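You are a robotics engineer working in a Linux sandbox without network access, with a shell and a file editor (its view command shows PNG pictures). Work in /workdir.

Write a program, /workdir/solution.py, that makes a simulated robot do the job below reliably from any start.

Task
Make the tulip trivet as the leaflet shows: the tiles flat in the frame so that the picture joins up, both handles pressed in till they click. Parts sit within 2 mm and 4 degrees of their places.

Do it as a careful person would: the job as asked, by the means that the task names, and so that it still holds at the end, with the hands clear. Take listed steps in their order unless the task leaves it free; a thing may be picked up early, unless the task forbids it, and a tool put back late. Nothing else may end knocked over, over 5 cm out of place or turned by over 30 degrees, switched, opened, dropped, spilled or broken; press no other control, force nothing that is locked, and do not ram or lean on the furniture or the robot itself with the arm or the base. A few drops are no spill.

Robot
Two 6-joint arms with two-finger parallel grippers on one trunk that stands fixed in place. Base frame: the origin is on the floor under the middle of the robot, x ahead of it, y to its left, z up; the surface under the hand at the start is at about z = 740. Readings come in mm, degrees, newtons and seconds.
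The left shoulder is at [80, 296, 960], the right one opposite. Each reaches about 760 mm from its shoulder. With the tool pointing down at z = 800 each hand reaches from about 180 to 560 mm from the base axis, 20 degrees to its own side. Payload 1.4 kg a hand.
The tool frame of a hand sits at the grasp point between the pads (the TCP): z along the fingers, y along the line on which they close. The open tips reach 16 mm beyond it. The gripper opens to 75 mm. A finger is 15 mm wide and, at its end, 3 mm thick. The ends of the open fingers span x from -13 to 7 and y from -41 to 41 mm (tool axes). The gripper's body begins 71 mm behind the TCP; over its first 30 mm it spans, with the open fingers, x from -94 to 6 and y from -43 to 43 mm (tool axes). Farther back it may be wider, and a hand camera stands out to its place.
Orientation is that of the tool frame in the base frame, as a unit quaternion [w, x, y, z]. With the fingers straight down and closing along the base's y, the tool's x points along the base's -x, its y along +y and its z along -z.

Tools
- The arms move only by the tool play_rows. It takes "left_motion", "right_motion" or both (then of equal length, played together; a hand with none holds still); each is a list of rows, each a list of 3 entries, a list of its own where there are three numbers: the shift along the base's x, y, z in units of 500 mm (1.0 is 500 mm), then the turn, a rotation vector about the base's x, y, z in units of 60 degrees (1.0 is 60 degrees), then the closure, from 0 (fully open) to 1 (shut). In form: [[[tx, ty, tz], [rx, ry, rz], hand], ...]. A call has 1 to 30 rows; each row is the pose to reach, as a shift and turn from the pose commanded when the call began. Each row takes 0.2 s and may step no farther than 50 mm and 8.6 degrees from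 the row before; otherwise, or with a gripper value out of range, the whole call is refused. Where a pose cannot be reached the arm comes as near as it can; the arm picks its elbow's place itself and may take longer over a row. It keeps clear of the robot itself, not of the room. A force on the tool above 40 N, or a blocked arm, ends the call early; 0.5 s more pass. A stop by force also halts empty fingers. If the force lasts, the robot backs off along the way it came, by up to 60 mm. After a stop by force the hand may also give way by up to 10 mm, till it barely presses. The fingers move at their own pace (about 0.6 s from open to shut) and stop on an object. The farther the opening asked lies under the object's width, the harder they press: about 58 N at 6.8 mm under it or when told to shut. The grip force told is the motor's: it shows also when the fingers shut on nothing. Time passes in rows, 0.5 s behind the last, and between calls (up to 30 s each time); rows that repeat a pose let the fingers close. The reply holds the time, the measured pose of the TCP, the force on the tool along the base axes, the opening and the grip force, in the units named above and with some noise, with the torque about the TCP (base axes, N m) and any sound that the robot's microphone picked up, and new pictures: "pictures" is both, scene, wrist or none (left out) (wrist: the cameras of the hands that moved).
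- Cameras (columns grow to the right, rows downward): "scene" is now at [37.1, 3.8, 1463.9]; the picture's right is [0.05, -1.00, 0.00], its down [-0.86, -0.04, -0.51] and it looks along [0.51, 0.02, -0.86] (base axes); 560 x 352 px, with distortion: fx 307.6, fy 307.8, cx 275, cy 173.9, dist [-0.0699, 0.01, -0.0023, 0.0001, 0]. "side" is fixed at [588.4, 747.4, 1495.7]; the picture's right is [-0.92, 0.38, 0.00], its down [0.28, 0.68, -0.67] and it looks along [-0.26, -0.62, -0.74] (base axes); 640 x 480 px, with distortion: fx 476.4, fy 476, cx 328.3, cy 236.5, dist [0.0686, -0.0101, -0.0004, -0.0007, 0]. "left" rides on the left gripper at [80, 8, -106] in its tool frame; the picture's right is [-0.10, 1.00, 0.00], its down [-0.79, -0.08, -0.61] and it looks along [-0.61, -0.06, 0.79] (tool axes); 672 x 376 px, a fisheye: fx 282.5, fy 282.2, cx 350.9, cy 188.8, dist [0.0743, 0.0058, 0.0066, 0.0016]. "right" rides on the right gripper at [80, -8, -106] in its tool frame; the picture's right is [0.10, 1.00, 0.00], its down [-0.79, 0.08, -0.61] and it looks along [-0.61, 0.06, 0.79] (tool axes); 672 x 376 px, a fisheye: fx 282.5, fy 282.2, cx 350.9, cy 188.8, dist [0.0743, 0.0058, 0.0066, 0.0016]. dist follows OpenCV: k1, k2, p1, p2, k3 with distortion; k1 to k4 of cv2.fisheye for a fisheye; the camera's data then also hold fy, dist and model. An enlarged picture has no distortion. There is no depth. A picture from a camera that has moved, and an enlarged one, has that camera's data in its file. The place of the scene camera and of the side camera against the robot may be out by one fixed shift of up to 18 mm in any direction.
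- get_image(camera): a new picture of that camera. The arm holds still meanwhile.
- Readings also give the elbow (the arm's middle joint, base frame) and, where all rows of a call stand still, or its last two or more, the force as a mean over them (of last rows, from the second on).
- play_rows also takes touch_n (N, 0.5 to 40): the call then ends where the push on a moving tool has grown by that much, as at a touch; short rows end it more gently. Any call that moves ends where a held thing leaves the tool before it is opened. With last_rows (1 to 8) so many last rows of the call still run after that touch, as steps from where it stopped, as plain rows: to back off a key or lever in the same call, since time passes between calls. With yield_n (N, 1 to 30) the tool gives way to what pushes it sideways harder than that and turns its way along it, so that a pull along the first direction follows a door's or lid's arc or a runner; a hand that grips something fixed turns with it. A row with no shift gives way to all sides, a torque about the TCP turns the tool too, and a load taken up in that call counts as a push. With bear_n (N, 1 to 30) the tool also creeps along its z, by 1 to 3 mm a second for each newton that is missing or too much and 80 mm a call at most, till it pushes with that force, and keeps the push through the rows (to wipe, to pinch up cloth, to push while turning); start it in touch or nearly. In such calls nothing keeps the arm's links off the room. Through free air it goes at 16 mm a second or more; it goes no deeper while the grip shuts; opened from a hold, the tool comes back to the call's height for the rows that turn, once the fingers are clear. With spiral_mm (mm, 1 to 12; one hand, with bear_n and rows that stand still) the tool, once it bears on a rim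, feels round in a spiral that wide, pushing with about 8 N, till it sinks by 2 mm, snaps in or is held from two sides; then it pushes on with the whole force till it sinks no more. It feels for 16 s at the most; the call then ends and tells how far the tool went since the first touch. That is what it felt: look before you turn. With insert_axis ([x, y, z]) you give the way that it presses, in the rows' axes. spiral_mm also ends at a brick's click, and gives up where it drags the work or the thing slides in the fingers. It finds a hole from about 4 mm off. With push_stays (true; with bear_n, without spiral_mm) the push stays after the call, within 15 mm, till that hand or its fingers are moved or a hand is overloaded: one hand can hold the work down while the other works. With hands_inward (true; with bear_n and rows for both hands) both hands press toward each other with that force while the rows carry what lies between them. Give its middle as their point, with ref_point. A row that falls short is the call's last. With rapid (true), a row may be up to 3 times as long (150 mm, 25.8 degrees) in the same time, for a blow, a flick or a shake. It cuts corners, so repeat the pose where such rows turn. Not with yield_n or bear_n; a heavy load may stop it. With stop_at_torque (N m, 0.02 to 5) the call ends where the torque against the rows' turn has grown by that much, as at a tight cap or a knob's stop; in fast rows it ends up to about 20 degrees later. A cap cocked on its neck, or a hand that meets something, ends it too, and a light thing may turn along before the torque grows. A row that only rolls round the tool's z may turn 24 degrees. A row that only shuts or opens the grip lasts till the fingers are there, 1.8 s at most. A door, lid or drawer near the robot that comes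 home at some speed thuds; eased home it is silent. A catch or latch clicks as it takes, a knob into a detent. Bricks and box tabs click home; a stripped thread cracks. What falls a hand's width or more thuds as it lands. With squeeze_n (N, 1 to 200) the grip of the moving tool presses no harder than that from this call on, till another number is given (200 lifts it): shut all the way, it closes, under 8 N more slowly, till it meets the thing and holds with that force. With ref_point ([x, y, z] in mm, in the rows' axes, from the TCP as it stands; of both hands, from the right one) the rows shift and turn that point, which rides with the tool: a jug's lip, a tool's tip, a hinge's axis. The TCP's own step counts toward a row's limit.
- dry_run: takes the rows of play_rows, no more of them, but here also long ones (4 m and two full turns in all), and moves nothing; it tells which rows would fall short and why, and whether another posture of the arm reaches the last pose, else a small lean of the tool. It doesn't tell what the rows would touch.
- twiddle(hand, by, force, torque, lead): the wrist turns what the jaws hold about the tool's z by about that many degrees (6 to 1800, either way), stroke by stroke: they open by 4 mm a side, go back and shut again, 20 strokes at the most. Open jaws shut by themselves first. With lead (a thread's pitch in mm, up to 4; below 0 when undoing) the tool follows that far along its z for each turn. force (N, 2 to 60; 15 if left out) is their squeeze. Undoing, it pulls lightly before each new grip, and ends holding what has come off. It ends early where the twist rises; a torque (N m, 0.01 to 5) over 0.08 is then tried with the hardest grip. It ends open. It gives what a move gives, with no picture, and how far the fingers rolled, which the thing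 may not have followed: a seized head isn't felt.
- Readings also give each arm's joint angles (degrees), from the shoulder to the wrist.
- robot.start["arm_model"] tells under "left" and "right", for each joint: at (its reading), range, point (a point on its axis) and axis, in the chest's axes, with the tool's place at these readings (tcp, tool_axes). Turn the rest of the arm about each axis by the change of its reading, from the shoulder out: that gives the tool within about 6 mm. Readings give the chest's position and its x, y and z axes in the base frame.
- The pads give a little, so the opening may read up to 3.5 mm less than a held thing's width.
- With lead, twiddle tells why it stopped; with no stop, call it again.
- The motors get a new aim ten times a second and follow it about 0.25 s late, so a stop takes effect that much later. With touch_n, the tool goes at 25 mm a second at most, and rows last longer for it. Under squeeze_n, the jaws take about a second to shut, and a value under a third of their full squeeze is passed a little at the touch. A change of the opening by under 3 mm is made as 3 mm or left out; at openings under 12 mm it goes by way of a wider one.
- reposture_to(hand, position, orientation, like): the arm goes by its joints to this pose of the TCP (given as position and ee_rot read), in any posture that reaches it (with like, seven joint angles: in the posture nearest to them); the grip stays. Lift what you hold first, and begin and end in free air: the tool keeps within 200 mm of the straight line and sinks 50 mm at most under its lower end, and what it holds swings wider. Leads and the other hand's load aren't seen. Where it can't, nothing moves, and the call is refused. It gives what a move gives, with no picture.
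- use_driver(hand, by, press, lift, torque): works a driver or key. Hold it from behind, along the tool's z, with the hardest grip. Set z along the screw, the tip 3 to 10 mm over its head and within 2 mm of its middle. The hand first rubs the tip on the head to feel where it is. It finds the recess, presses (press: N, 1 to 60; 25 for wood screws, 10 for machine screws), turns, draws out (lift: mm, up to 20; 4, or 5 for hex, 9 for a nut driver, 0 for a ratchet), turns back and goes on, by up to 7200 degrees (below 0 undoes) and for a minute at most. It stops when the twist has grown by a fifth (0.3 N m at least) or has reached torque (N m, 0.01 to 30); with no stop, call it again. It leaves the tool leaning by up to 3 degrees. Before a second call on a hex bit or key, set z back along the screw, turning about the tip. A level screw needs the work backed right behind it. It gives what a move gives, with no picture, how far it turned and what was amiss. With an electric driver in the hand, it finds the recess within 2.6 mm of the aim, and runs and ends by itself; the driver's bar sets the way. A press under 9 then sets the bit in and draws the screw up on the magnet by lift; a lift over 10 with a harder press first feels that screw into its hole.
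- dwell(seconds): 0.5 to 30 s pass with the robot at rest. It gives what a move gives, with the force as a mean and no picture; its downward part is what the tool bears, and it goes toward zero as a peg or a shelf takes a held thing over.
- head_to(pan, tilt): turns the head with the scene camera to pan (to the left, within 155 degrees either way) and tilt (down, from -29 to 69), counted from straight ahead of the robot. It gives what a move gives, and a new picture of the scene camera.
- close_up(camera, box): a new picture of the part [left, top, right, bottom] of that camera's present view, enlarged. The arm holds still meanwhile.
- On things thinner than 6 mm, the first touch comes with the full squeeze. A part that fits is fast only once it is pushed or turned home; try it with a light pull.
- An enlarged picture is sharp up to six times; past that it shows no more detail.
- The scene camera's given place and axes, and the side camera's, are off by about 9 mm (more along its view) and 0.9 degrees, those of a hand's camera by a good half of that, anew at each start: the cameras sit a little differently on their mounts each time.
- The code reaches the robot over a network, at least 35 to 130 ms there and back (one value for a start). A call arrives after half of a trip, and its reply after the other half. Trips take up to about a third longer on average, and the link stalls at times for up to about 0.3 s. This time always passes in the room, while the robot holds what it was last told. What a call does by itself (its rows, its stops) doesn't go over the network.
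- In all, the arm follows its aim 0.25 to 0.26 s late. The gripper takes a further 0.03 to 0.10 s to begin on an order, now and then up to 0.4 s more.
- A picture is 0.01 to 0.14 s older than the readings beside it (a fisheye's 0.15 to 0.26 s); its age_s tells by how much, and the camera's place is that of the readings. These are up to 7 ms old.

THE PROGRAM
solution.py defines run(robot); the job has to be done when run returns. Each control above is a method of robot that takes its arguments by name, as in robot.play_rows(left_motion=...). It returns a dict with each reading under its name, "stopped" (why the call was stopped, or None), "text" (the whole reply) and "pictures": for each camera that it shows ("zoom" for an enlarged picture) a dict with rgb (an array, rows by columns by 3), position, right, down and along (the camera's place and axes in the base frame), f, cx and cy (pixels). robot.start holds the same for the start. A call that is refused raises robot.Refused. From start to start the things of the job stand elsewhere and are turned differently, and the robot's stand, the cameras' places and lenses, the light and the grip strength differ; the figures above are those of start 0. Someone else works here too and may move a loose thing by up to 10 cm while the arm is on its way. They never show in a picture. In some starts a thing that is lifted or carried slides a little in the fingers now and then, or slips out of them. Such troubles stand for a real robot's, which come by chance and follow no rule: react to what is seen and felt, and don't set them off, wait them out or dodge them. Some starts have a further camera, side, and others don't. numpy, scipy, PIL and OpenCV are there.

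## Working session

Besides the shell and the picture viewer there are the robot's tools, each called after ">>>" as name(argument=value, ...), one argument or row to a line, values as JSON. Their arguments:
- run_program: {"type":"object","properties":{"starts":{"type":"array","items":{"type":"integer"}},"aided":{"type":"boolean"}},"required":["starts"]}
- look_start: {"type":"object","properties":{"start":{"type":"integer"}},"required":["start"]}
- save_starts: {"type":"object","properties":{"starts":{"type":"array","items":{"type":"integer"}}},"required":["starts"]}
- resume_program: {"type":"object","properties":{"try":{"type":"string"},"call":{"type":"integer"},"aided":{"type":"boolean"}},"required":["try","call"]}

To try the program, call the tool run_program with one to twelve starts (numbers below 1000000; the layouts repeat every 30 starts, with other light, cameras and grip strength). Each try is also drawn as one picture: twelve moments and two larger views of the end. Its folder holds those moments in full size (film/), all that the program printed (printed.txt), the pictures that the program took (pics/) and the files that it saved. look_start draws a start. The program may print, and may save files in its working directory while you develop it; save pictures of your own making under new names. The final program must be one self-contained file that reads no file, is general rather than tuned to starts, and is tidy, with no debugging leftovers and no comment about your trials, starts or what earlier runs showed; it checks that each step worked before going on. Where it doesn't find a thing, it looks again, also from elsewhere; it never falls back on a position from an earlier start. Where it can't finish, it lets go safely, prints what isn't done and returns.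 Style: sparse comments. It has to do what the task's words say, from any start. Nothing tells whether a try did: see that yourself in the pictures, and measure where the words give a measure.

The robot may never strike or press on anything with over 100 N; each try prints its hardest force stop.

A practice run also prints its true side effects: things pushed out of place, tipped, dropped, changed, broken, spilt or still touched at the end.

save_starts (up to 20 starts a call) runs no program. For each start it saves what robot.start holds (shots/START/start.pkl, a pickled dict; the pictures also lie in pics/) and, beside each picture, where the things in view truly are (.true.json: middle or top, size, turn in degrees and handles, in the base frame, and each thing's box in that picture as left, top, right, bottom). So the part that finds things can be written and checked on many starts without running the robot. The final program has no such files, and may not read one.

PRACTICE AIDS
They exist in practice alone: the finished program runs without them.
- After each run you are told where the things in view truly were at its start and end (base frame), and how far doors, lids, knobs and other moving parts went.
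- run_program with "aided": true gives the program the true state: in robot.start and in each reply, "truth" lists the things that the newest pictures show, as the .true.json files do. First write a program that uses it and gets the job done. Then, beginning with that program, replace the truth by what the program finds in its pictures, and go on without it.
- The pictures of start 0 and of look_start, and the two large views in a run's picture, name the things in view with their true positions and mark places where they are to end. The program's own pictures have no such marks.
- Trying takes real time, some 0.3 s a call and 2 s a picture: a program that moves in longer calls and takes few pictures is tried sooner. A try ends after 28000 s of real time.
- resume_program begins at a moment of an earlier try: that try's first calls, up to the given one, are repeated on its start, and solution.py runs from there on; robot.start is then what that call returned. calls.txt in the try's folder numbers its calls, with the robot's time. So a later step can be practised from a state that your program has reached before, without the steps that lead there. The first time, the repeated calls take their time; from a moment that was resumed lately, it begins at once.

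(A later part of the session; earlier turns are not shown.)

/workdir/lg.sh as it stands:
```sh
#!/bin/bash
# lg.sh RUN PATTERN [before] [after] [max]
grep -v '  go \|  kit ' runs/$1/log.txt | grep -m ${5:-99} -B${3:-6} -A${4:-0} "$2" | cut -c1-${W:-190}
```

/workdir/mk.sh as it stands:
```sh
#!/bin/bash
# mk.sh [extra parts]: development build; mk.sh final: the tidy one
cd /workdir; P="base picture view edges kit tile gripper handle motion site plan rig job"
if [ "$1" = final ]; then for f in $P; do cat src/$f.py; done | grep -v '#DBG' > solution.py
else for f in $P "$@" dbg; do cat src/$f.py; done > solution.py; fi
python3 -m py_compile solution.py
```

```bash
cd /workdir && for s in 81 84 85; do echo == $s; ./lg.sh 044_start$s setback 7 4; done; echo; ./lg.sh 044_start27 "plan stem" 0 3 3; ./lg.sh 044_start87 "plan stem" 0 3 3
```

```text
== 81
216 115 PRESS first handle right 38 [1.40 -0.40 34.5] snap [-1.48 -1.54 -6.3]
221 115 plan second handle right 7.03 24.00 lean 0.00 [32.1 -2.16 -11.6] False
224 117   spot 1 second handle 0.93 False [2.93 -6.3 -7.7] [-2.49 1.98 -0.54]
224 117 plan second handle right 5.91 24.00 lean 0.00 [32.0 -2.26 -11.7] False
227 119   spot 1 second handle 0.97 False [-0.90 -0.20 -0.70] [0.46 -0.37 -0.17]
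227 119   at grip [-0.39 1.82 0.07] [-0.07 0.61 0.04]
228 119   gripped 12.20 58.00
228 119 setback: the fingers missed the second handle
235 119   base [-0.62 -1.35 0.00] [0.00 0.00 0.17]
235 119 survey {'second': ([-136.0, -312.0, -5.0], 112)}
235 119 plan second handle right 7.31 24.00 lean 20.00 [-27.6 -1.01 -5.3] False
238 121   spot 1 second handle 0.90 False [0.18 -4.0 -1.98] [-2.67 2.01 -1.73]
== 84
 30  14   spot red tulip 0.93 [-0.73 -0.74 0.33] [-0.75 1.28 0.40]
 38  16   spot red tulip 0.91 [-0.02 -0.00 0.02] [-0.06 -0.05 -0.03]
 38  16   at hover [0.19 -0.87 1.17] [-0.10 -0.20 0.04] [-19.1 64.8 53.7 50.9 -18.8 111.2]
 41  18   spot red tulip 0.89 [-0.11 0.03 0.77] [0.51 0.03 -0.96]
 41  18 seat red tulip left 0 [0.19 -0.87 1.17] -> [0.00 0.00 0.00] [0.00 0.00 0.00] True
 41  18 plan yellow tulip left 3.72 67.00 lean 35.43 [0.00 0.00 -2.64] False
 45  20   spot yellow tulip 0.57 [-11.7 63.1 -31.0] [52.1 -3.3 -165.1]
 45  20 setback: the yellow tulip is not where it was
 52  20   base [-0.02 0.08 0.00] [0.00 0.00 -0.01]
 52  20 survey {'yellow': ([-154.0, 31.0, 7.0], 2), 'purple': ([-3.0, 251.0, 10.0], 0), 'one-le': ([36.0, 176.0, 9.0], 0), 'stem': ([94.0, -173.0, 8.0], 0), 'two-le': ([-1.0, -379.0, 8.0], 2
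 52  20 plan yellow tulip left 3.86 67.00 lean 18.44 [0.00 0.00 -2.64] False
 55  22   spot yellow tulip 0.94 [4.4 1.50 -9.3] [0.70 -1.55 -0.09]
== 85
 66  36   spot yellow tulip 0.94 [-0.77 0.26 -0.10] [0.04 -0.12 0.41]
 70  38   spot yellow tulip 0.94 [-0.00 -0.02 0.01] [-0.01 0.01 -0.01]
 70  38   at hover [0.76 0.10 0.59] [-0.10 -0.32 0.26] [31.1 65.7 45.9 58.2 16.5 57.9]
 73  40   spot yellow tulip 0.97 [-0.56 -0.20 0.67] [0.12 0.06 0.00]
 73  40 seat yellow tulip right 0 [0.76 0.10 0.59] -> [0.00 0.00 0.00] [0.00 0.00 0.00] True
 73  40 plan purple tulip left 4.44 67.00 lean 16.03 [0.00 0.00 -3.6] True
 77  42   spot purple tulip 0.26 [-12.0 15.8 -5.3] [-3.6 -22.4 -24.3]
 77  42 setback: the purple tulip is not where it was
 84  42   base [0.19 -0.24 0.00] [0.00 0.00 0.02]
 84  42 survey {'purple': ([-43.0, 438.0, 4.0], 1), 'one-le': ([71.0, 219.0, 10.0], 0), 'stem': ([46.0, -211.0, 9.0], 0), 'two-le': ([-55.0, -382.0, 8.0], 20), 'first ': ([-16.0, -206.0, 3.0
 84  42 plan purple tulip left 4.44 67.00 lean 0.90 [0.00 0.00 -4.6] True
 86  44   spot purple tulip 0.99 [4.1 3.8 -7.0] [1.11 -0.59 0.14]

115  57 plan stem right 26.01 67.00 lean 30.33 [16.0 -0.00 -0.49] True
120  58 plan stem right 25.05 67.00 lean 30.33 [16.0 -0.00 -0.49] True
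122  59   at grip [1.51 0.13 2.40] [0.11 -0.31 0.06]
126  60   at grip [0.42 0.78 2.91] [-0.02 -0.38 -0.03]
130  61   at grip [1.21 1.16 3.0] [0.32 -0.40 -0.12]
--
140  63 plan stem left 1.42 67.00 lean 20.00 [0.00 0.00 -2.64] False
145  65   spot stem 0.98 [4.7 2.17 -1.60] [0.01 -0.03 -0.68]
145  65 plan stem left 2.65 67.00 lean 0.04 [0.00 0.00 -4.6] False
147  67   spot stem 0.97 [-0.30 1.41 0.75] [-0.11 0.02 0.38]
 94  50 plan stem right 26.01 67.00 lean 30.29 [16.0 -0.00 -0.49] True
 98  51 plan stem right 25.05 67.00 lean 30.29 [16.0 -0.00 -0.49] True
100  52   at grip [0.75 -0.13 -1.33] [-0.22 -0.05 -0.03]
104  53   at grip [-1.84 -0.92 -3.1] [-0.26 0.60 0.16]
107  54   at grip [0.10 -0.52 0.97] [0.11 0.05 0.03]
--
114  55 plan stem left 1.42 67.00 lean 20.00 [0.00 0.00 -2.64] False
118  57   spot stem 0.97 [0.34 0.29 -0.53] [0.06 0.27 0.12]
118  57 plan stem left 0.45 67.00 lean 19.90 [0.00 0.00 -2.64] False
120  59   spot stem 0.94 [-0.79 0.31 0.76] [0.32 0.02 0.05]
```

```bash
cd /workdir && for s in 27 87 117; do echo == $s; grep -A32 -m1 "plan stem right" runs/044_start$s/log.txt | cut -c1-200 | sed '/plan stem left/q'; done
```

```text
== 27
115  57 plan stem right 26.01 67.00 lean 30.33 [16.0 -0.00 -0.49] True
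119  57   go right [-1.78 -0.90 -3.9] [-0.09 0.83 0.20] [-0.03 -0.19 -0.49 0.27 0.20 0.12] [0.00 0.00 0.00] True
120  57   kit right 0.97 [-0.00 -2.20 0.69] [-0.16 0.25 0.23] [0.23 0.11 0.14 0.05 0.15 0.07]
120  58 plan stem right 25.05 67.00 lean 30.33 [16.0 -0.00 -0.49] True
121  58   go right [-0.43 0.30 2.32] [0.26 -0.46 0.00] [0.00 -0.30 -0.30 0.00 0.00 0.00] [0.00 0.00 0.00] False
122  58   kit right 0.97 [2.26 -0.13 0.01] [-0.15 0.21 0.13] [0.16 0.13 0.11 0.05 0.13 0.09]
122  59   at grip [1.51 0.13 2.40] [0.11 -0.31 0.06]
123  59   go right [1.30 0.73 2.09] [0.17 -0.31 -0.16] [-0.01 0.14 -1.03 0.49 -0.01 0.02] [0.00 0.00 0.00] False
124  59   go right [-1.94 -0.01 -2.58] [-0.45 0.39 0.02] [-0.02 0.17 -0.93 0.50 0.01 0.09] [0.00 0.00 0.00] False
125  59   go right [0.39 0.62 2.81] [0.03 -0.31 -0.08] [-0.08 0.04 -0.86 0.33 0.13 0.09] [0.00 0.00 0.00] False
126  59   kit right 0.97 [0.11 0.23 0.09] [-0.05 -0.12 0.08] [0.17 0.13 0.11 0.05 0.12 0.09]
126  60   at grip [0.42 0.78 2.91] [-0.02 -0.38 -0.03]
127  60   go right [1.22 0.49 1.78] [0.24 -0.28 -0.08] [-0.11 0.20 -0.96 0.39 0.19 0.13] [0.00 0.00 0.00] False
128  60   go right [0.55 -1.01 1.49] [-0.04 -0.02 0.08] [-0.10 0.25 -0.94 0.45 0.16 0.17] [0.00 0.00 0.00] False
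129  60   go right [1.24 1.09 3.2] [0.24 -0.39 -0.08] [-0.06 0.30 -0.91 0.38 0.14 0.09] [0.00 0.00 0.00] False
130  60   kit right 0.97 [0.02 0.08 -0.18] [0.11 0.00 -0.01] [0.17 0.13 0.11 0.05 0.13 0.09]
130  61   at grip [1.21 1.16 3.0] [0.32 -0.40 -0.12]
131  61   go right [-1.83 0.43 -1.45] [-0.13 0.30 -0.12] [-0.07 0.42 -0.89 0.43 0.14 0.15] [0.00 0.00 0.00] False
132  61   go right [0.97 0.04 -0.36] [0.19 -0.18 -0.03] [-0.12 0.40 -0.95 0.35 0.19 0.24] [0.00 0.00 0.00] False
133  61   kit right 0.97 [0.34 -0.09 0.01] [-0.03 0.02 0.08] [0.17 0.13 0.11 0.05 0.12 0.09]
133  62   at grip [1.17 -0.06 -0.33] [0.15 -0.19 0.00]
134  62   gripped 53.10 26.20
136  62   go right [1.27 -2.01 -1.43] [-0.45 0.66 -0.13] [-0.10 0.38 -0.98 0.49 0.15 0.25] [0.00 0.00 0.00] False
137  62   kit right 0.87 [3.2 0.93 -1.12] [-0.70 0.29 0.22] [0.52 0.70 0.58 0.14 0.23 0.32]
138  63   go right [2.99 2.81 6.1] [0.92 0.01 0.08] [0.03 0.24 -0.70 0.05 0.02 0.25] [0.00 0.00 0.00] False
140  63 plan stem left 1.42 67.00 lean 20.00 [0.00 0.00 -2.64] False
== 87
 94  50 plan stem right 26.01 67.00 lean 30.29 [16.0 -0.00 -0.49] True
 97  50   go right [-2.17 -0.98 -4.2] [-0.06 0.62 -0.10] [0.02 -0.37 -0.35 0.02 0.02 0.00] [0.00 0.00 0.00] False
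 98  50   kit right 0.98 [0.31 -1.80 0.47] [-0.26 0.05 0.38] [0.20 0.14 0.16 0.07 0.15 0.08]
 98  51 plan stem right 25.05 67.00 lean 30.29 [16.0 -0.00 -0.49] True
 99  51   go right [0.12 0.15 -1.39] [-0.30 -0.09 -0.04] [0.04 -0.43 -0.52 0.01 -0.04 0.05] [0.00 0.00 0.00] False
100  51   kit right 0.96 [0.85 -0.29 -0.02] [0.11 0.07 0.04] [0.23 0.16 0.15 0.07 0.13 0.12]
100  52   at grip [0.75 -0.13 -1.33] [-0.22 -0.05 -0.03]
101  52   go right [0.81 0.69 2.66] [0.13 -0.20 -0.06] [-0.00 -0.54 -0.45 0.02 0.10 0.05] [0.00 0.00 0.00] False
102  52   go right [1.65 0.92 3.3] [0.28 -0.20 -0.14] [-0.01 -0.48 -0.35 -0.05 0.10 0.09] [0.00 0.00 0.00] False
103  52   go right [-2.39 -0.96 -3.5] [-0.26 0.64 0.20] [-0.00 -0.51 0.00 -0.26 0.07 0.16] [0.00 0.00 0.00] False
104  52   kit right 0.97 [0.76 0.10 0.44] [0.00 -0.08 -0.03] [0.26 0.19 0.17 0.08 0.12 0.14]
104  53   at grip [-1.84 -0.92 -3.1] [-0.26 0.60 0.16]
105  53   go right [-1.58 -1.23 -1.66] [-0.07 0.38 -0.14] [0.00 -0.62 -0.04 -0.38 0.02 0.09] [0.00 0.00 0.00] False
106  53   go right [-0.23 -0.50 0.62] [0.12 0.12 0.02] [0.03 -0.59 -0.18 -0.41 0.00 0.13] [0.00 0.00 0.00] False
107  53   kit right 0.95 [0.44 0.03 0.38] [0.00 -0.14 0.04] [0.23 0.16 0.16 0.07 0.13 0.12]
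107  54   at grip [0.10 -0.52 0.97] [0.11 0.05 0.03]
108  54   gripped 53.00 20.50
110  54   go right [0.01 0.10 -0.63] [-0.23 -0.18 -0.01] [0.06 -0.54 -0.22 -0.45 -0.07 0.12] [0.00 0.00 0.00] False
111  54   kit right 0.84 [5.7 4.5 -3.1] [-0.25 -0.94 -0.22] [0.19 0.55 0.59 0.07 0.31 0.08]
112  55   go right [0.37 0.69 0.89] [-0.04 -0.40 -0.06] [0.01 -0.55 -0.24 -0.39 0.06 0.14] [0.00 0.00 0.00] False
114  55 plan stem left 1.42 67.00 lean 20.00 [0.00 0.00 -2.64] False
== 117
119  54 plan stem right 25.83 67.00 lean 30.28 [16.0 -0.00 -0.49] True
122  54   go right [-2.96 -0.70 -0.72] [-0.15 0.59 -0.04] [0.05 -0.48 -0.40 0.08 0.05 -0.02] [0.00 0.00 0.00] True
123  54   kit right 0.99 [1.00 -0.72 1.12] [-0.03 -0.20 0.23] [0.21 0.13 0.16 0.07 0.15 0.07]
123  55 plan stem right 24.84 67.00 lean 30.28 [16.0 -0.00 -0.49] True
124  55   go right [2.39 0.91 1.24] [0.23 -0.45 0.13] [0.00 -0.30 -0.30 0.00 0.00 0.00] [0.00 0.00 0.00] False
125  55   kit right 0.87 [-0.43 -0.56 0.08] [-0.15 -0.12 0.00] [0.23 0.17 0.15 0.07 0.13 0.12]
125  56   at grip [2.12 0.47 1.23] [0.13 -0.53 0.19]
126  56   go right [0.61 0.08 1.64] [0.02 -0.16 -0.20] [0.01 -0.36 -0.13 0.10 -0.04 -0.05] [0.00 0.00 0.00] False
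127  56   go right [2.32 1.37 3.4] [0.42 -0.42 0.03] [0.01 -0.33 -0.05 0.05 0.01 0.02] [0.00 0.00 0.00] False
128  56   go right [-1.25 0.59 -1.94] [-0.20 0.20 0.22] [0.02 -0.33 0.20 0.01 -0.07 0.04] [0.00 0.00 0.00] False
129  56   kit right 0.97 [0.53 0.25 -0.09] [0.10 -0.08 -0.07] [0.16 0.14 0.11 0.05 0.13 0.09]
129  57   at grip [-0.86 0.76 -1.97] [-0.11 0.18 0.15]
130  57   go right [-0.86 -1.33 -2.67] [-0.18 0.43 0.02] [-0.03 -0.39 0.16 0.02 -0.06 -0.02] [0.00 0.00 0.00] False
131  57   go right [1.21 0.74 3.1] [0.15 -0.40 -0.01] [0.01 -0.54 0.27 -0.12 -0.08 -0.06] [0.00 0.00 0.00] False
132  57   go right [-0.46 0.56 -2.26] [-0.37 -0.03 0.20] [-0.00 -0.42 0.26 -0.06 -0.06 -0.05] [0.00 0.00 0.00] False
133  57   kit right 0.98 [0.12 -0.32 -0.15] [0.04 -0.04 -0.03] [0.18 0.14 0.12 0.05 0.13 0.10]
133  58   at grip [-0.37 0.28 -2.39] [-0.33 -0.05 0.19]
134  58   go right [1.00 0.58 2.99] [0.03 -0.19 -0.31] [-0.07 -0.51 0.23 0.03 0.06 -0.13] [0.00 0.00 0.00] False
135  58   go right [0.12 0.48 0.30] [0.13 -0.21 0.19] [-0.09 -0.52 0.52 -0.19 0.14 -0.01] [0.00 0.00 0.00] False
136  58   kit right 0.96 [-0.52 0.20 0.11] [-0.05 0.12 -0.03] [0.18 0.14 0.12 0.05 0.14 0.10]
136  59   at grip [-0.26 0.72 0.34] [0.10 -0.14 0.18]
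137  59   gripped 53.00 21.40
139  59   go right [-0.41 -1.96 0.44] [0.16 1.14 -0.36] [-0.09 -0.40 0.26 0.05 0.09 -0.06] [0.00 0.00 0.00] False
140  59   kit right 0.87 [-0.00 1.86 -1.84] [-0.35 -1.25 0.16] [0.26 0.68 0.70 0.08 0.37 0.10]
141  60   go right [-0.84 -0.56 0.85] [0.03 0.83 -0.01] [0.10 -0.48 0.45 -0.39 -0.20 -0.01] [0.00 0.00 0.00] False
143  60 plan stem left 1.42 67.00 lean 20.00 [0.00 0.00 -2.64] False
```

```bash
cd /workdir && ./mk.sh final && cp solution.py final_045.py && rm -rf src_045 && cp -r src src_045 && wc solution.py && python3 - <<'E'
import ast,re
s=open('/workdir/solution.py').read(); t=ast.parse(s)
names=[n.id for n in ast.walk(t) if isinstance(n,ast.Name) and isinstance(n.ctx,ast.Load)]+[n.attr for n in ast.walk(t) if isinstance(n,ast.Attribute)]
defs=[n.name for n in ast.walk(t) if isinstance(n,(ast.FunctionDef,ast.ClassDef))]+[n.id for b in t.body if isinstance(b,ast.Assign) for x in b.targets for n in ast.walk(x) if isinstance(n,ast.Name)]
print('unused',[d for d in defs if d not in names and not d.startswith('__')])
print([l[:120] for l in s.split('\n') if re.search(r'\blog\(|keep\(|dump\(|DBG|truth|open\(|pickle|print\(',l) and 'np.log' not in l])
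print(max(map(len,s.split('\n'))))
print('\n'.join(l.strip()[:170] for l in s.split('\n') if re.match(r'\s*#',l) and '-----' not in l))
E
diff <(grep -v "^ *'[A-Za-z0-9+/=]\{60,\}" final_037.py) <(grep -v "^ *'[A-Za-z0-9+/=]\{60,\}" solution.py) | grep '^>' | cut -c1-170
```

```text
  2329  14421 115674 solution.py
unused []
["                    return print('The trivet is made.')", "                print('Setback:', trouble)", "            print('Setback:', trouble)", "        print('Not done:', ', '.join(name for name in ORDER if name not in self.done) or 'the last check')"]
139
# The finished picture as the leaflet shows it from above: a JPEG with one pixel to the millimetre.
# All planning is in the kit's axes: origin on the board under the frame's middle, x away from the robot, z up.
# Tile axes: origin in the middle of the painted face, x to the picture's top, y to its left.
# One finger's outline in tool axes, y counted from its pad: up the outer edge, over the tip, down the back.
# Handle axes: origin in the middle of the bar, x along it, z away from the pins.
# Every exact move ends with this turn of the joints, about 7 mm straight down, so that friction always acts one way.
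# What is unknown of an arm: six joint offsets, a shift of its base, four joints' sag, and a local shift and turn.
# The front and top of the slab that the arms stand on, and balls (tool axes, radius) that must stay off it.
# A handle that lies is taken from above; the other hand then takes it over by its bar, in line with the pins.
# Ways to get the fingers round the tube, tighter and tighter: cost, height map, opening, step aside, least bite.
> from collections import Counter, namedtuple
>     return v / (np.linalg.norm(v, axis=-1, keepdims=True) + 1e-12)
> def share_shown(view, T):
>     return view.sees(view.project(TILE_SKIN[::40], T)).mean()
> 
> 
> def believable(view, name, T, alike):
>     """Whether a match is strong, or else shows most of the face and fits no other tile better."""
>     if alike <= 0.62 or share_shown(view, T) < 1.4 - alike:
>         return False
>     return alike > 0.82 or identify_tile(view, [n for n in TILES if n != name], T[:3, 3])[0] < alike
> 
> 
>             view = best_view(views, point)
>             alike, name, T = identify_tile(view, group, point)
>             if alike > found.get(name, (0,))[0] and believable(view, name, T, alike):
>               for yaw in range(0, 360, 90) for lean in (*range(-30, 51, 10), 55, 60) for slide in (0, 8, -8, 16, -16)]
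>         for yaw in range(0, 360, 20) for lean in (0, 14, 28, 42, 56) for slide in (0, -14)]
>     for tip in (0, 12, -12, 24, -24, 30):
>     (0.0, (2, 0, 0), (1, 0, 0)), (0.3, (19, 0, 0), (1, 0, 0)), (0.9, (27, 0, -5), (0.7, 0, -0.7)), (1.3, (32, 0, -14.5), (0, 0, 1)),
>     (3.0, (32, 0, -36.0), (0, 0, -1)))]
>     """Plans for taking a handle from above, by its tube or by a pin that points up; cheapest first."""
>         fit = d[2] > 0.55 if point[2] < COLLAR_Z else abs(d[2]) < 0.7
>         for flip, lean in itertools.product((0, 180), leans) if fit else ():
>             skin = np.concatenate([apply(T, gripper_skin(TUBE_OPENING)) for T in (grip, take)])
>                 H = pose(rz(yaw) @ ry(-lean) @ [np.cross(across, up), across, up], [*apply(giver.base, [*place, 0])[:2], TABLE + 58])
>                 total = cost + (abs(yaw) + abs(lean) + abs(place[1]) / 3) / 100
>                 if total < best[0]:
>                     rise = max(20 - clearance(maps[0], H, skin), 9 - clearance(maps[0], H, HANDLE_SKIN), 0)
>                     H = shifted(H, rise * UP)
>                     total += rise / 20 + giver.strain(H @ grip, 8.0) if rise < 55 else np.inf
>                 if total < best[0]:
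>                     total += taker.strain(H @ take, 8.0) + taker.strain(backed(H @ take, 70)) / 4
>                     best = min(best, (total, H, take), key=lambda b: b[0])
>         agains = [handle_picks(lying(R), arms, maps, maps[2], TUBE_PLACES[2::5], (0,)) for R in rests]
>         if np.linalg.norm(T[:3, 3] - view.T[:3, 3]) < 230 and share_shown(view, T) > 0.55:
>         self.at, self.troubles = None, Counter()
>         """Adds the parts that are still missing and that these views show; a seated tile may be covered by another part."""
>         for view in views:
>             hide(view, apply(self.parts[LEAFLET], [[0, y, 0] + up * SHEET_UP for y in (-SHEET_HALF, SHEET_HALF) for up in (25, 300)]))
>         for name in self.done - set(found) - set(new):
>             if any(np.linalg.norm(middle_of(n, T) - self.parts[name][:3, 3]) < 45 for n, T in new.items()):
>                 found[name] = self.parts[name]
>         expected = alike > 0.45 and near(T, M, 4.0, 4.0) or alike > 0.62 and near(T, M, 9.0, 9.0)
>         return M if expected or believable(view, name, M, alike) else None
>         """Looks round and places what is not done yet; tells whether all was found in place.
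> 
>         Tiles go before handles; among them, one that is hidden or gives trouble waits for the others.
>         """
>         todo = [name for name in ORDER if name not in self.done]
>         for name in sorted(todo, key=lambda n: (n in HANDLES, n not in self.parts, self.troubles[n] // 3)):
>             self.at = name
>                 self.troubles[self.at] += 1
```

>>> run_program(
  starts=[50,51,52,53,54,55,56,57,58,59],
)

```text
start 50: the program ran to its end; ended at 823 s after 344 calls; force stops 0; side effects: none; picture: runs/045_start50/film.png
truly, at the start (base frame, mm): yellow tulip tile middle [519.0, -357.0, 753.0], turned 83.0 degrees; red tulip tile middle [585.0, 356.0, 758.0], turned 170.0 degrees; purple tulip tile middle [488.0, 395.0, 758.0], turned 143.0 degrees; two-leaf tile middle [465.0, -202.0, 758.0], turned 104.0 degrees; stem tile middle [612.0, -172.0, 758.0], turned 29.0 degrees; one-leaf tile middle [564.0, 221.0, 758.0], turned -56.0 degrees; brass handle middle [472.0, 272.0, 759.0], turned -102.0 degrees; brass handle middle [567.0, -275.0, 759.0], turned 82.0 degrees; trivet frame middle [528.0, 30.0, 760.0], turned -90.0 degrees; kit board middle [528.0, 30.0, 752.0], turned -90.0 degrees
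truly, at the end (base frame, mm): yellow tulip tile middle [557.0, 89.0, 767.0], turned -90.0 degrees; red tulip tile middle [557.0, 30.0, 767.0], turned -89.0 degrees; purple tulip tile middle [557.0, -28.0, 767.0], turned -90.0 degrees; two-leaf tile middle [499.0, 88.0, 767.0], turned -90.0 degrees; stem tile middle [499.0, 30.0, 767.0], turned -90.0 degrees; one-leaf tile middle [498.0, -28.0, 767.0], turned -91.0 degrees; brass handle middle [528.0, -81.0, 779.0], turned 90.0 degrees; brass handle middle [528.0, 141.0, 779.0], turned -90.0 degrees
The trivet is made.

start 51: the program ran to its end; ended at 732 s after 325 calls; force stops 0; side effects: none; picture: runs/045_start51/film.png
truly, at the start (base frame, mm): yellow tulip tile middle [558.0, -448.0, 758.0], turned 98.0 degrees; red tulip tile middle [577.0, 249.0, 758.0], turned 14.0 degrees; purple tulip tile middle [372.0, 61.0, 756.0], turned 164.0 degrees; two-leaf tile middle [383.0, -301.0, 758.0], turned 121.0 degrees; stem tile middle [566.0, -343.0, 758.0], turned -42.0 degrees; one-leaf tile middle [569.0, 82.0, 758.0], turned -146.0 degrees; brass handle middle [477.0, 141.0, 759.0], turned 90.0 degrees; brass handle middle [365.0, -434.0, 750.0], turned 180.0 degrees; trivet frame middle [478.0, -120.0, 760.0], turned -90.0 degrees; kit board middle [478.0, -120.0, 752.0], turned -90.0 degrees; leaflet middle [727.0, -127.0, 873.0], turned -92.0 degrees
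truly, at the end (base frame, mm): yellow tulip tile middle [507.0, -61.0, 767.0], turned -90.0 degrees; red tulip tile middle [507.0, -120.0, 767.0], turned -90.0 degrees; purple tulip tile middle [507.0, -179.0, 767.0], turned -90.0 degrees; two-leaf tile middle [449.0, -61.0, 767.0], turned -90.0 degrees; stem tile middle [448.0, -120.0, 767.0], turned -90.0 degrees; one-leaf tile middle [449.0, -179.0, 767.0], turned -90.0 degrees; brass handle middle [478.0, -231.0, 779.0], turned 90.0 degrees; brass handle middle [478.0, -9.0, 779.0], turned 90.0 degrees
Setback: the second handle is not where it was
The trivet is made.

start 52: the program ran to its end; ended at 974 s after 483 calls; force stops 1, the hardest at 50 N; side effects: none; picture: runs/045_start52/film.png
truly, at the start (base frame, mm): yellow tulip tile middle [483.0, -351.0, 758.0], turned -142.0 degrees; red tulip tile middle [408.0, 113.0, 758.0], turned 58.0 degrees; purple tulip tile middle [550.0, 254.0, 757.0], turned 29.0 degrees; two-leaf tile middle [391.0, -341.0, 758.0], turned 93.0 degrees; stem tile middle [569.0, -338.0, 758.0], turned 16.0 degrees; one-leaf tile middle [559.0, 62.0, 758.0], turned -49.0 degrees; brass handle middle [435.0, 253.0, 755.0], turned 87.0 degrees; brass handle middle [372.0, -247.0, 754.0], turned -180.0 degrees; trivet frame middle [478.0, -120.0, 760.0], turned -90.0 degrees; kit board middle [478.0, -120.0, 752.0], turned -90.0 degrees
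truly, at the end (base frame, mm): yellow tulip tile middle [506.0, -63.0, 767.0], turned -90.0 degrees; red tulip tile middle [507.0, -121.0, 767.0], turned -90.0 degrees; purple tulip tile middle [506.0, -179.0, 767.0], turned -90.0 degrees; two-leaf tile middle [448.0, -63.0, 767.0], turned -90.0 degrees; stem tile middle [448.0, -121.0, 767.0], turned -90.0 degrees; one-leaf tile middle [448.0, -179.0, 767.0], turned -90.0 degrees; brass handle middle [477.0, -232.0, 779.0], turned 90.0 degrees; brass handle middle [477.0, -10.0, 779.0], turned -90.0 degrees
Setback: the fingers missed the first handle
Setback: the fingers missed the first handle
Setback: the first handle does not hold still
The trivet is made.

start 53: the program ran to its end; ended at 719 s after 312 calls; force stops 0; side effects: none; picture: runs/045_start53/film.png
truly, at the start (base frame, mm): yellow tulip tile middle [502.0, -438.0, 758.0], turned 109.0 degrees; red tulip tile middle [420.0, 313.0, 754.0], turned 168.0 degrees; purple tulip tile middle [446.0, 128.0, 758.0], turned 49.0 degrees; two-leaf tile middle [392.0, -449.0, 755.0], turned 23.0 degrees; stem tile middle [566.0, -273.0, 758.0], turned -12.0 degrees; one-leaf tile middle [549.0, 123.0, 758.0], turned -177.0 degrees; brass handle middle [352.0, 204.0, 746.0], turned -3.0 degrees; brass handle middle [456.0, -346.0, 759.0], turned 70.0 degrees; trivet frame middle [478.0, -70.0, 760.0], turned -90.0 degrees; kit board middle [478.0, -70.0, 752.0], turned -90.0 degrees
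truly, at the end (base frame, mm): yellow tulip tile middle [507.0, -12.0, 767.0], turned -90.0 degrees; red tulip tile middle [507.0, -70.0, 767.0], turned -90.0 degrees; purple tulip tile middle [507.0, -128.0, 767.0], turned -90.0 degrees; two-leaf tile middle [449.0, -12.0, 767.0], turned -90.0 degrees; stem tile middle [449.0, -69.0, 767.0], turned -90.0 degrees; one-leaf tile middle [449.0, -128.0, 767.0], turned -90.0 degrees; brass handle middle [478.0, -181.0, 779.0], turned 90.0 degrees; brass handle middle [478.0, 41.0, 779.0], turned -90.0 degrees
The trivet is made.

start 54: the program ran to its end; ended at 730 s after 316 calls; force stops 0; side effects: none; picture: runs/045_start54/film.png
truly, at the start (base frame, mm): yellow tulip tile middle [413.0, -2.0, 753.0], turned -7.0 degrees; red tulip tile middle [426.0, 207.0, 758.0], turned -125.0 degrees; purple tulip tile middle [525.0, 281.0, 758.0], turned 87.0 degrees; two-leaf tile middle [528.0, -349.0, 755.0], turned 8.0 degrees; stem tile middle [621.0, -143.0, 758.0], turned 91.0 degrees; one-leaf tile middle [563.0, 205.0, 758.0], turned -87.0 degrees; brass handle middle [483.0, 405.0, 753.0], turned 74.0 degrees; brass handle middle [429.0, -317.0, 755.0], turned 154.0 degrees; trivet frame middle [528.0, 30.0, 760.0], turned -90.0 degrees; kit board middle [528.0, 30.0, 752.0], turned -90.0 degrees
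truly, at the end (base frame, mm): yellow tulip tile middle [557.0, 89.0, 767.0], turned -90.0 degrees; red tulip tile middle [557.0, 30.0, 767.0], turned -90.0 degrees; purple tulip tile middle [557.0, -28.0, 767.0], turned -91.0 degrees; two-leaf tile middle [499.0, 89.0, 767.0], turned -90.0 degrees; stem tile middle [499.0, 31.0, 767.0], turned -90.0 degrees; one-leaf tile middle [498.0, -27.0, 767.0], turned -90.0 degrees; brass handle middle [528.0, -80.0, 779.0], turned 90.0 degrees; brass handle middle [528.0, 142.0, 779.0], turned 90.0 degrees
Setback: the one-leaf slipped out
The trivet is made.

start 55: the program ran to its end; ended at 756 s after 318 calls; force stops 0; side effects: none; picture: runs/045_start55/film.png
truly, at the start (base frame, mm): yellow tulip tile middle [568.0, -377.0, 758.0], turned 98.0 degrees; red tulip tile middle [498.0, 315.0, 754.0], turned 137.0 degrees; purple tulip tile middle [408.0, 310.0, 755.0], turned -156.0 degrees; two-leaf tile middle [424.0, -453.0, 754.0], turned 2.0 degrees; stem tile middle [523.0, -280.0, 758.0], turned -180.0 degrees; one-leaf tile middle [549.0, 149.0, 758.0], turned 98.0 degrees; brass handle middle [497.0, 199.0, 759.0], turned 179.0 degrees; brass handle middle [445.0, -272.0, 759.0], turned -14.0 degrees; trivet frame middle [478.0, -70.0, 760.0], turned -90.0 degrees; kit board middle [478.0, -70.0, 752.0], turned -90.0 degrees
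truly, at the end (base frame, mm): yellow tulip tile middle [507.0, -12.0, 767.0], turned -90.0 degrees; red tulip tile middle [507.0, -70.0, 767.0], turned -89.0 degrees; purple tulip tile middle [507.0, -128.0, 767.0], turned -90.0 degrees; two-leaf tile middle [449.0, -11.0, 767.0], turned -90.0 degrees; stem tile middle [449.0, -69.0, 767.0], turned -90.0 degrees; one-leaf tile middle [449.0, -129.0, 767.0], turned -90.0 degrees; brass handle middle [478.0, -181.0, 779.0], turned 90.0 degrees; brass handle middle [478.0, 41.0, 779.0], turned -90.0 degrees
The trivet is made.

start 56: the program ran to its end; ended at 731 s after 324 calls; force stops 0; side effects: none; picture: runs/045_start56/film.png
truly, at the start (base frame, mm): yellow tulip tile middle [499.0, -450.0, 754.0], turned 5.0 degrees; red tulip tile middle [532.0, 227.0, 758.0], turned 174.0 degrees; purple tulip tile middle [534.0, 310.0, 755.0], turned 33.0 degrees; two-leaf tile middle [476.0, -264.0, 758.0], turned -35.0 degrees; stem tile middle [577.0, -258.0, 758.0], turned -23.0 degrees; one-leaf tile middle [557.0, 154.0, 758.0], turned 89.0 degrees; brass handle middle [465.0, 244.0, 759.0], turned 9.0 degrees; brass handle middle [371.0, -424.0, 750.0], turned -167.0 degrees
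truly, at the end (base frame, mm): yellow tulip tile middle [507.0, -11.0, 767.0], turned -90.0 degrees; red tulip tile middle [507.0, -68.0, 767.0], turned -90.0 degrees; purple tulip tile middle [507.0, -127.0, 767.0], turned -90.0 degrees; two-leaf tile middle [449.0, -11.0, 767.0], turned -90.0 degrees; stem tile middle [448.0, -70.0, 767.0], turned -90.0 degrees; one-leaf tile middle [449.0, -127.0, 767.0], turned -90.0 degrees; brass handle middle [478.0, -180.0, 779.0], turned 90.0 degrees; brass handle middle [478.0, 42.0, 779.0], turned -90.0 degrees
Setback: the yellow tulip is not where it was
The trivet is made.

start 57: the program ran to its end; ended at 709 s after 313 calls; force stops 0; side effects: none; picture: runs/045_start57/film.png
truly, at the start (base frame, mm): yellow tulip tile middle [557.0, -265.0, 758.0], turned 179.0 degrees; red tulip tile middle [527.0, 457.0, 755.0], turned 1.0 degrees; purple tulip tile middle [628.0, 453.0, 757.0], turned -56.0 degrees; two-leaf tile middle [443.0, -125.0, 758.0], turned -103.0 degrees; stem tile middle [635.0, -87.0, 755.0], turned 89.0 degrees; one-leaf tile middle [573.0, 285.0, 758.0], turned 0.0 degrees; brass handle middle [448.0, 430.0, 759.0], turned 128.0 degrees; brass handle middle [424.0, -289.0, 753.0], turned -123.0 degrees
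truly, at the end (base frame, mm): yellow tulip tile middle [557.0, 139.0, 767.0], turned -90.0 degrees; red tulip tile middle [557.0, 80.0, 767.0], turned -90.0 degrees; purple tulip tile middle [558.0, 22.0, 767.0], turned -90.0 degrees; two-leaf tile middle [499.0, 138.0, 767.0], turned -90.0 degrees; stem tile middle [498.0, 80.0, 767.0], turned -90.0 degrees; one-leaf tile middle [498.0, 22.0, 767.0], turned -90.0 degrees; brass handle middle [528.0, -31.0, 779.0], turned 90.0 degrees; brass handle middle [528.0, 191.0, 779.0], turned -90.0 degrees
The trivet is made.

start 58: the program ran to its end; ended at 665 s after 299 calls; force stops 0; side effects: none; picture: runs/045_start58/film.png
truly, at the start (base frame, mm): yellow tulip tile middle [439.0, -405.0, 754.0], turned 64.0 degrees; red tulip tile middle [419.0, 236.0, 758.0], turned 93.0 degrees; purple tulip tile middle [506.0, 294.0, 758.0], turned -90.0 degrees; two-leaf tile middle [364.0, -221.0, 754.0], turned -127.0 degrees; stem tile middle [523.0, -199.0, 758.0], turned 105.0 degrees; one-leaf tile middle [531.0, 204.0, 758.0], turned 156.0 degrees; brass handle middle [403.0, 353.0, 753.0], turned 114.0 degrees; brass handle middle [562.0, -321.0, 756.0], turned 57.0 degrees; trivet frame middle [478.0, -20.0, 760.0], turned -90.0 degrees; kit board middle [478.0, -20.0, 752.0], turned -90.0 degrees
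truly, at the end (base frame, mm): yellow tulip tile middle [507.0, 38.0, 767.0], turned -90.0 degrees; red tulip tile middle [507.0, -20.0, 767.0], turned -90.0 degrees; purple tulip tile middle [507.0, -78.0, 767.0], turned -90.0 degrees; two-leaf tile middle [449.0, 38.0, 767.0], turned -90.0 degrees; stem tile middle [449.0, -20.0, 767.0], turned -90.0 degrees; one-leaf tile middle [449.0, -79.0, 767.0], turned -90.0 degrees; brass handle middle [478.0, -131.0, 779.0], turned 90.0 degrees; brass handle middle [478.0, 91.0, 779.0], turned -90.0 degrees
The trivet is made.

start 59: the program ran to its end; ended at 679 s after 301 calls; force stops 0; side effects: none; picture: runs/045_start59/film.png
truly, at the start (base frame, mm): yellow tulip tile middle [571.0, -332.0, 758.0], turned -110.0 degrees; red tulip tile middle [594.0, 371.0, 754.0], turned -36.0 degrees; purple tulip tile middle [388.0, 402.0, 758.0], turned -146.0 degrees; two-leaf tile middle [388.0, -178.0, 758.0], turned -158.0 degrees; stem tile middle [513.0, -190.0, 758.0], turned -162.0 degrees; one-leaf tile middle [552.0, 236.0, 758.0], turned 46.0 degrees; brass handle middle [485.0, 337.0, 759.0], turned -13.0 degrees; brass handle middle [380.0, -326.0, 749.0], turned -146.0 degrees; trivet frame middle [478.0, 30.0, 760.0], turned -90.0 degrees; kit board middle [478.0, 30.0, 752.0], turned -90.0 degrees; leaflet middle [728.0, 64.0, 873.0], turned -97.0 degrees
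truly, at the end (base frame, mm): yellow tulip tile middle [507.0, 88.0, 767.0], turned -89.0 degrees; red tulip tile middle [507.0, 30.0, 767.0], turned -90.0 degrees; purple tulip tile middle [507.0, -28.0, 767.0], turned -90.0 degrees; two-leaf tile middle [449.0, 88.0, 767.0], turned -90.0 degrees; stem tile middle [449.0, 30.0, 767.0], turned -90.0 degrees; one-leaf tile middle [449.0, -28.0, 767.0], turned -90.0 degrees; brass handle middle [478.0, -81.0, 779.0], turned 90.0 degrees; brass handle middle [478.0, 141.0, 779.0], turned -90.0 degrees
The trivet is made.
```

```bash
cd /workdir && cmp solution.py final_045.py && echo same && ls runs | tail -15 && wc -l solution.py && ls runs/045_start52
```

```text
same
044_start85
044_start86
044_start87
044_start88
044_start89
045_start50
045_start51
045_start52
045_start53
045_start54
045_start55
045_start56
045_start57
045_start58
045_start59
2329 solution.py
calls.txt
film
film.png
pics
printed.txt
solution.py
```

View /workdir/runs/045_start52/film.png

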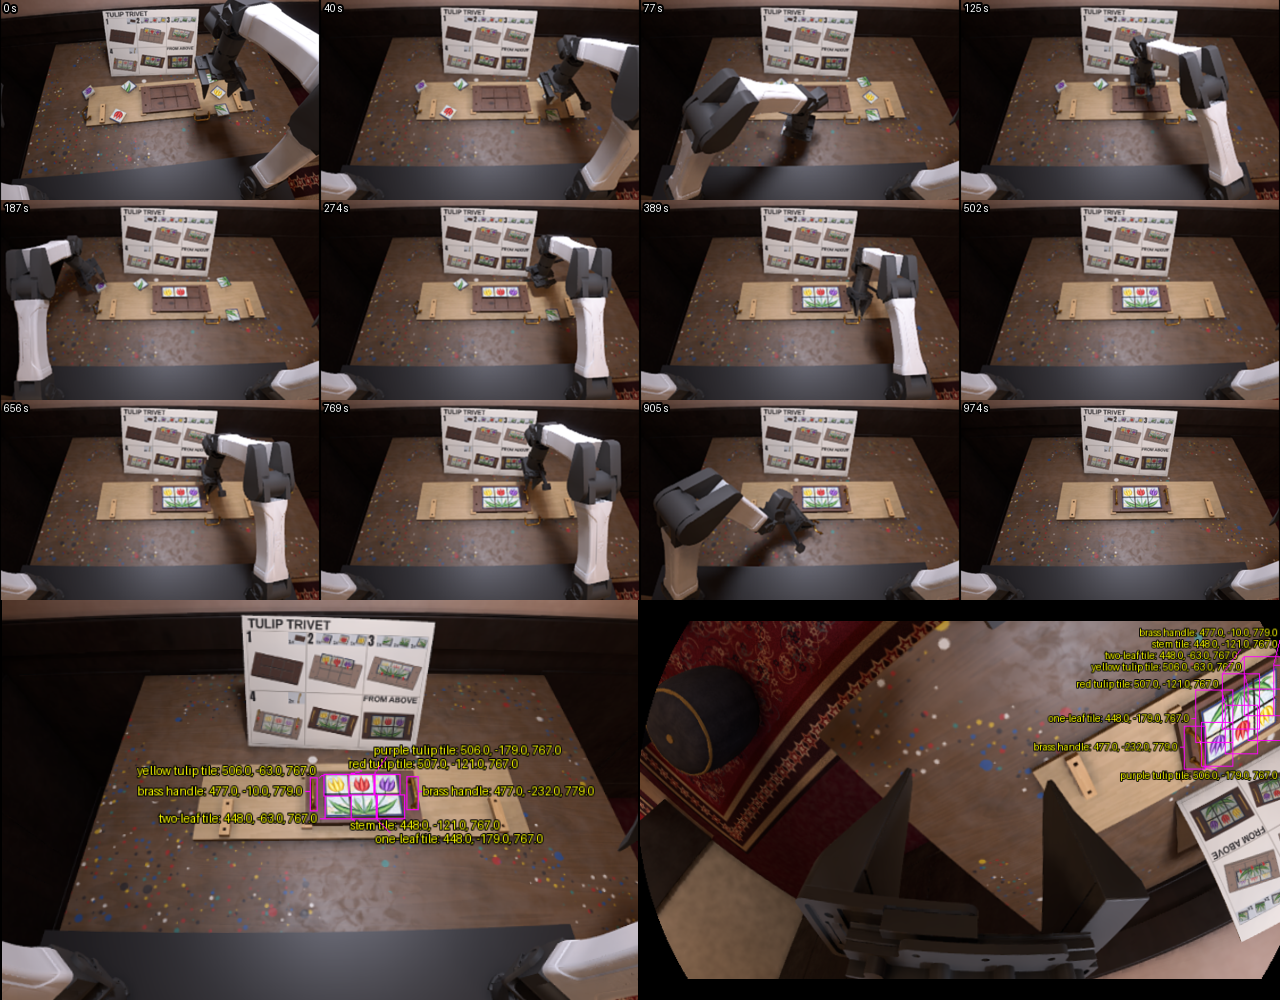

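```bash
cd /workdir && cat runs/045_start52/printed.txt | head -60; grep -n -i "force\|blocked" runs/045_start52/calls.txt | head -20; head -5 runs/045_start52/calls.txt
```

```text
Setback: the fingers missed the first handle
Setback: the fingers missed the first handle
Setback: the first handle does not hold still
The trivet is made.
1 3.7 s play_rows
2 4.8 s head_to
3 5.2 s close_up
4 5.3 s close_up
5 5.3 s close_up
```

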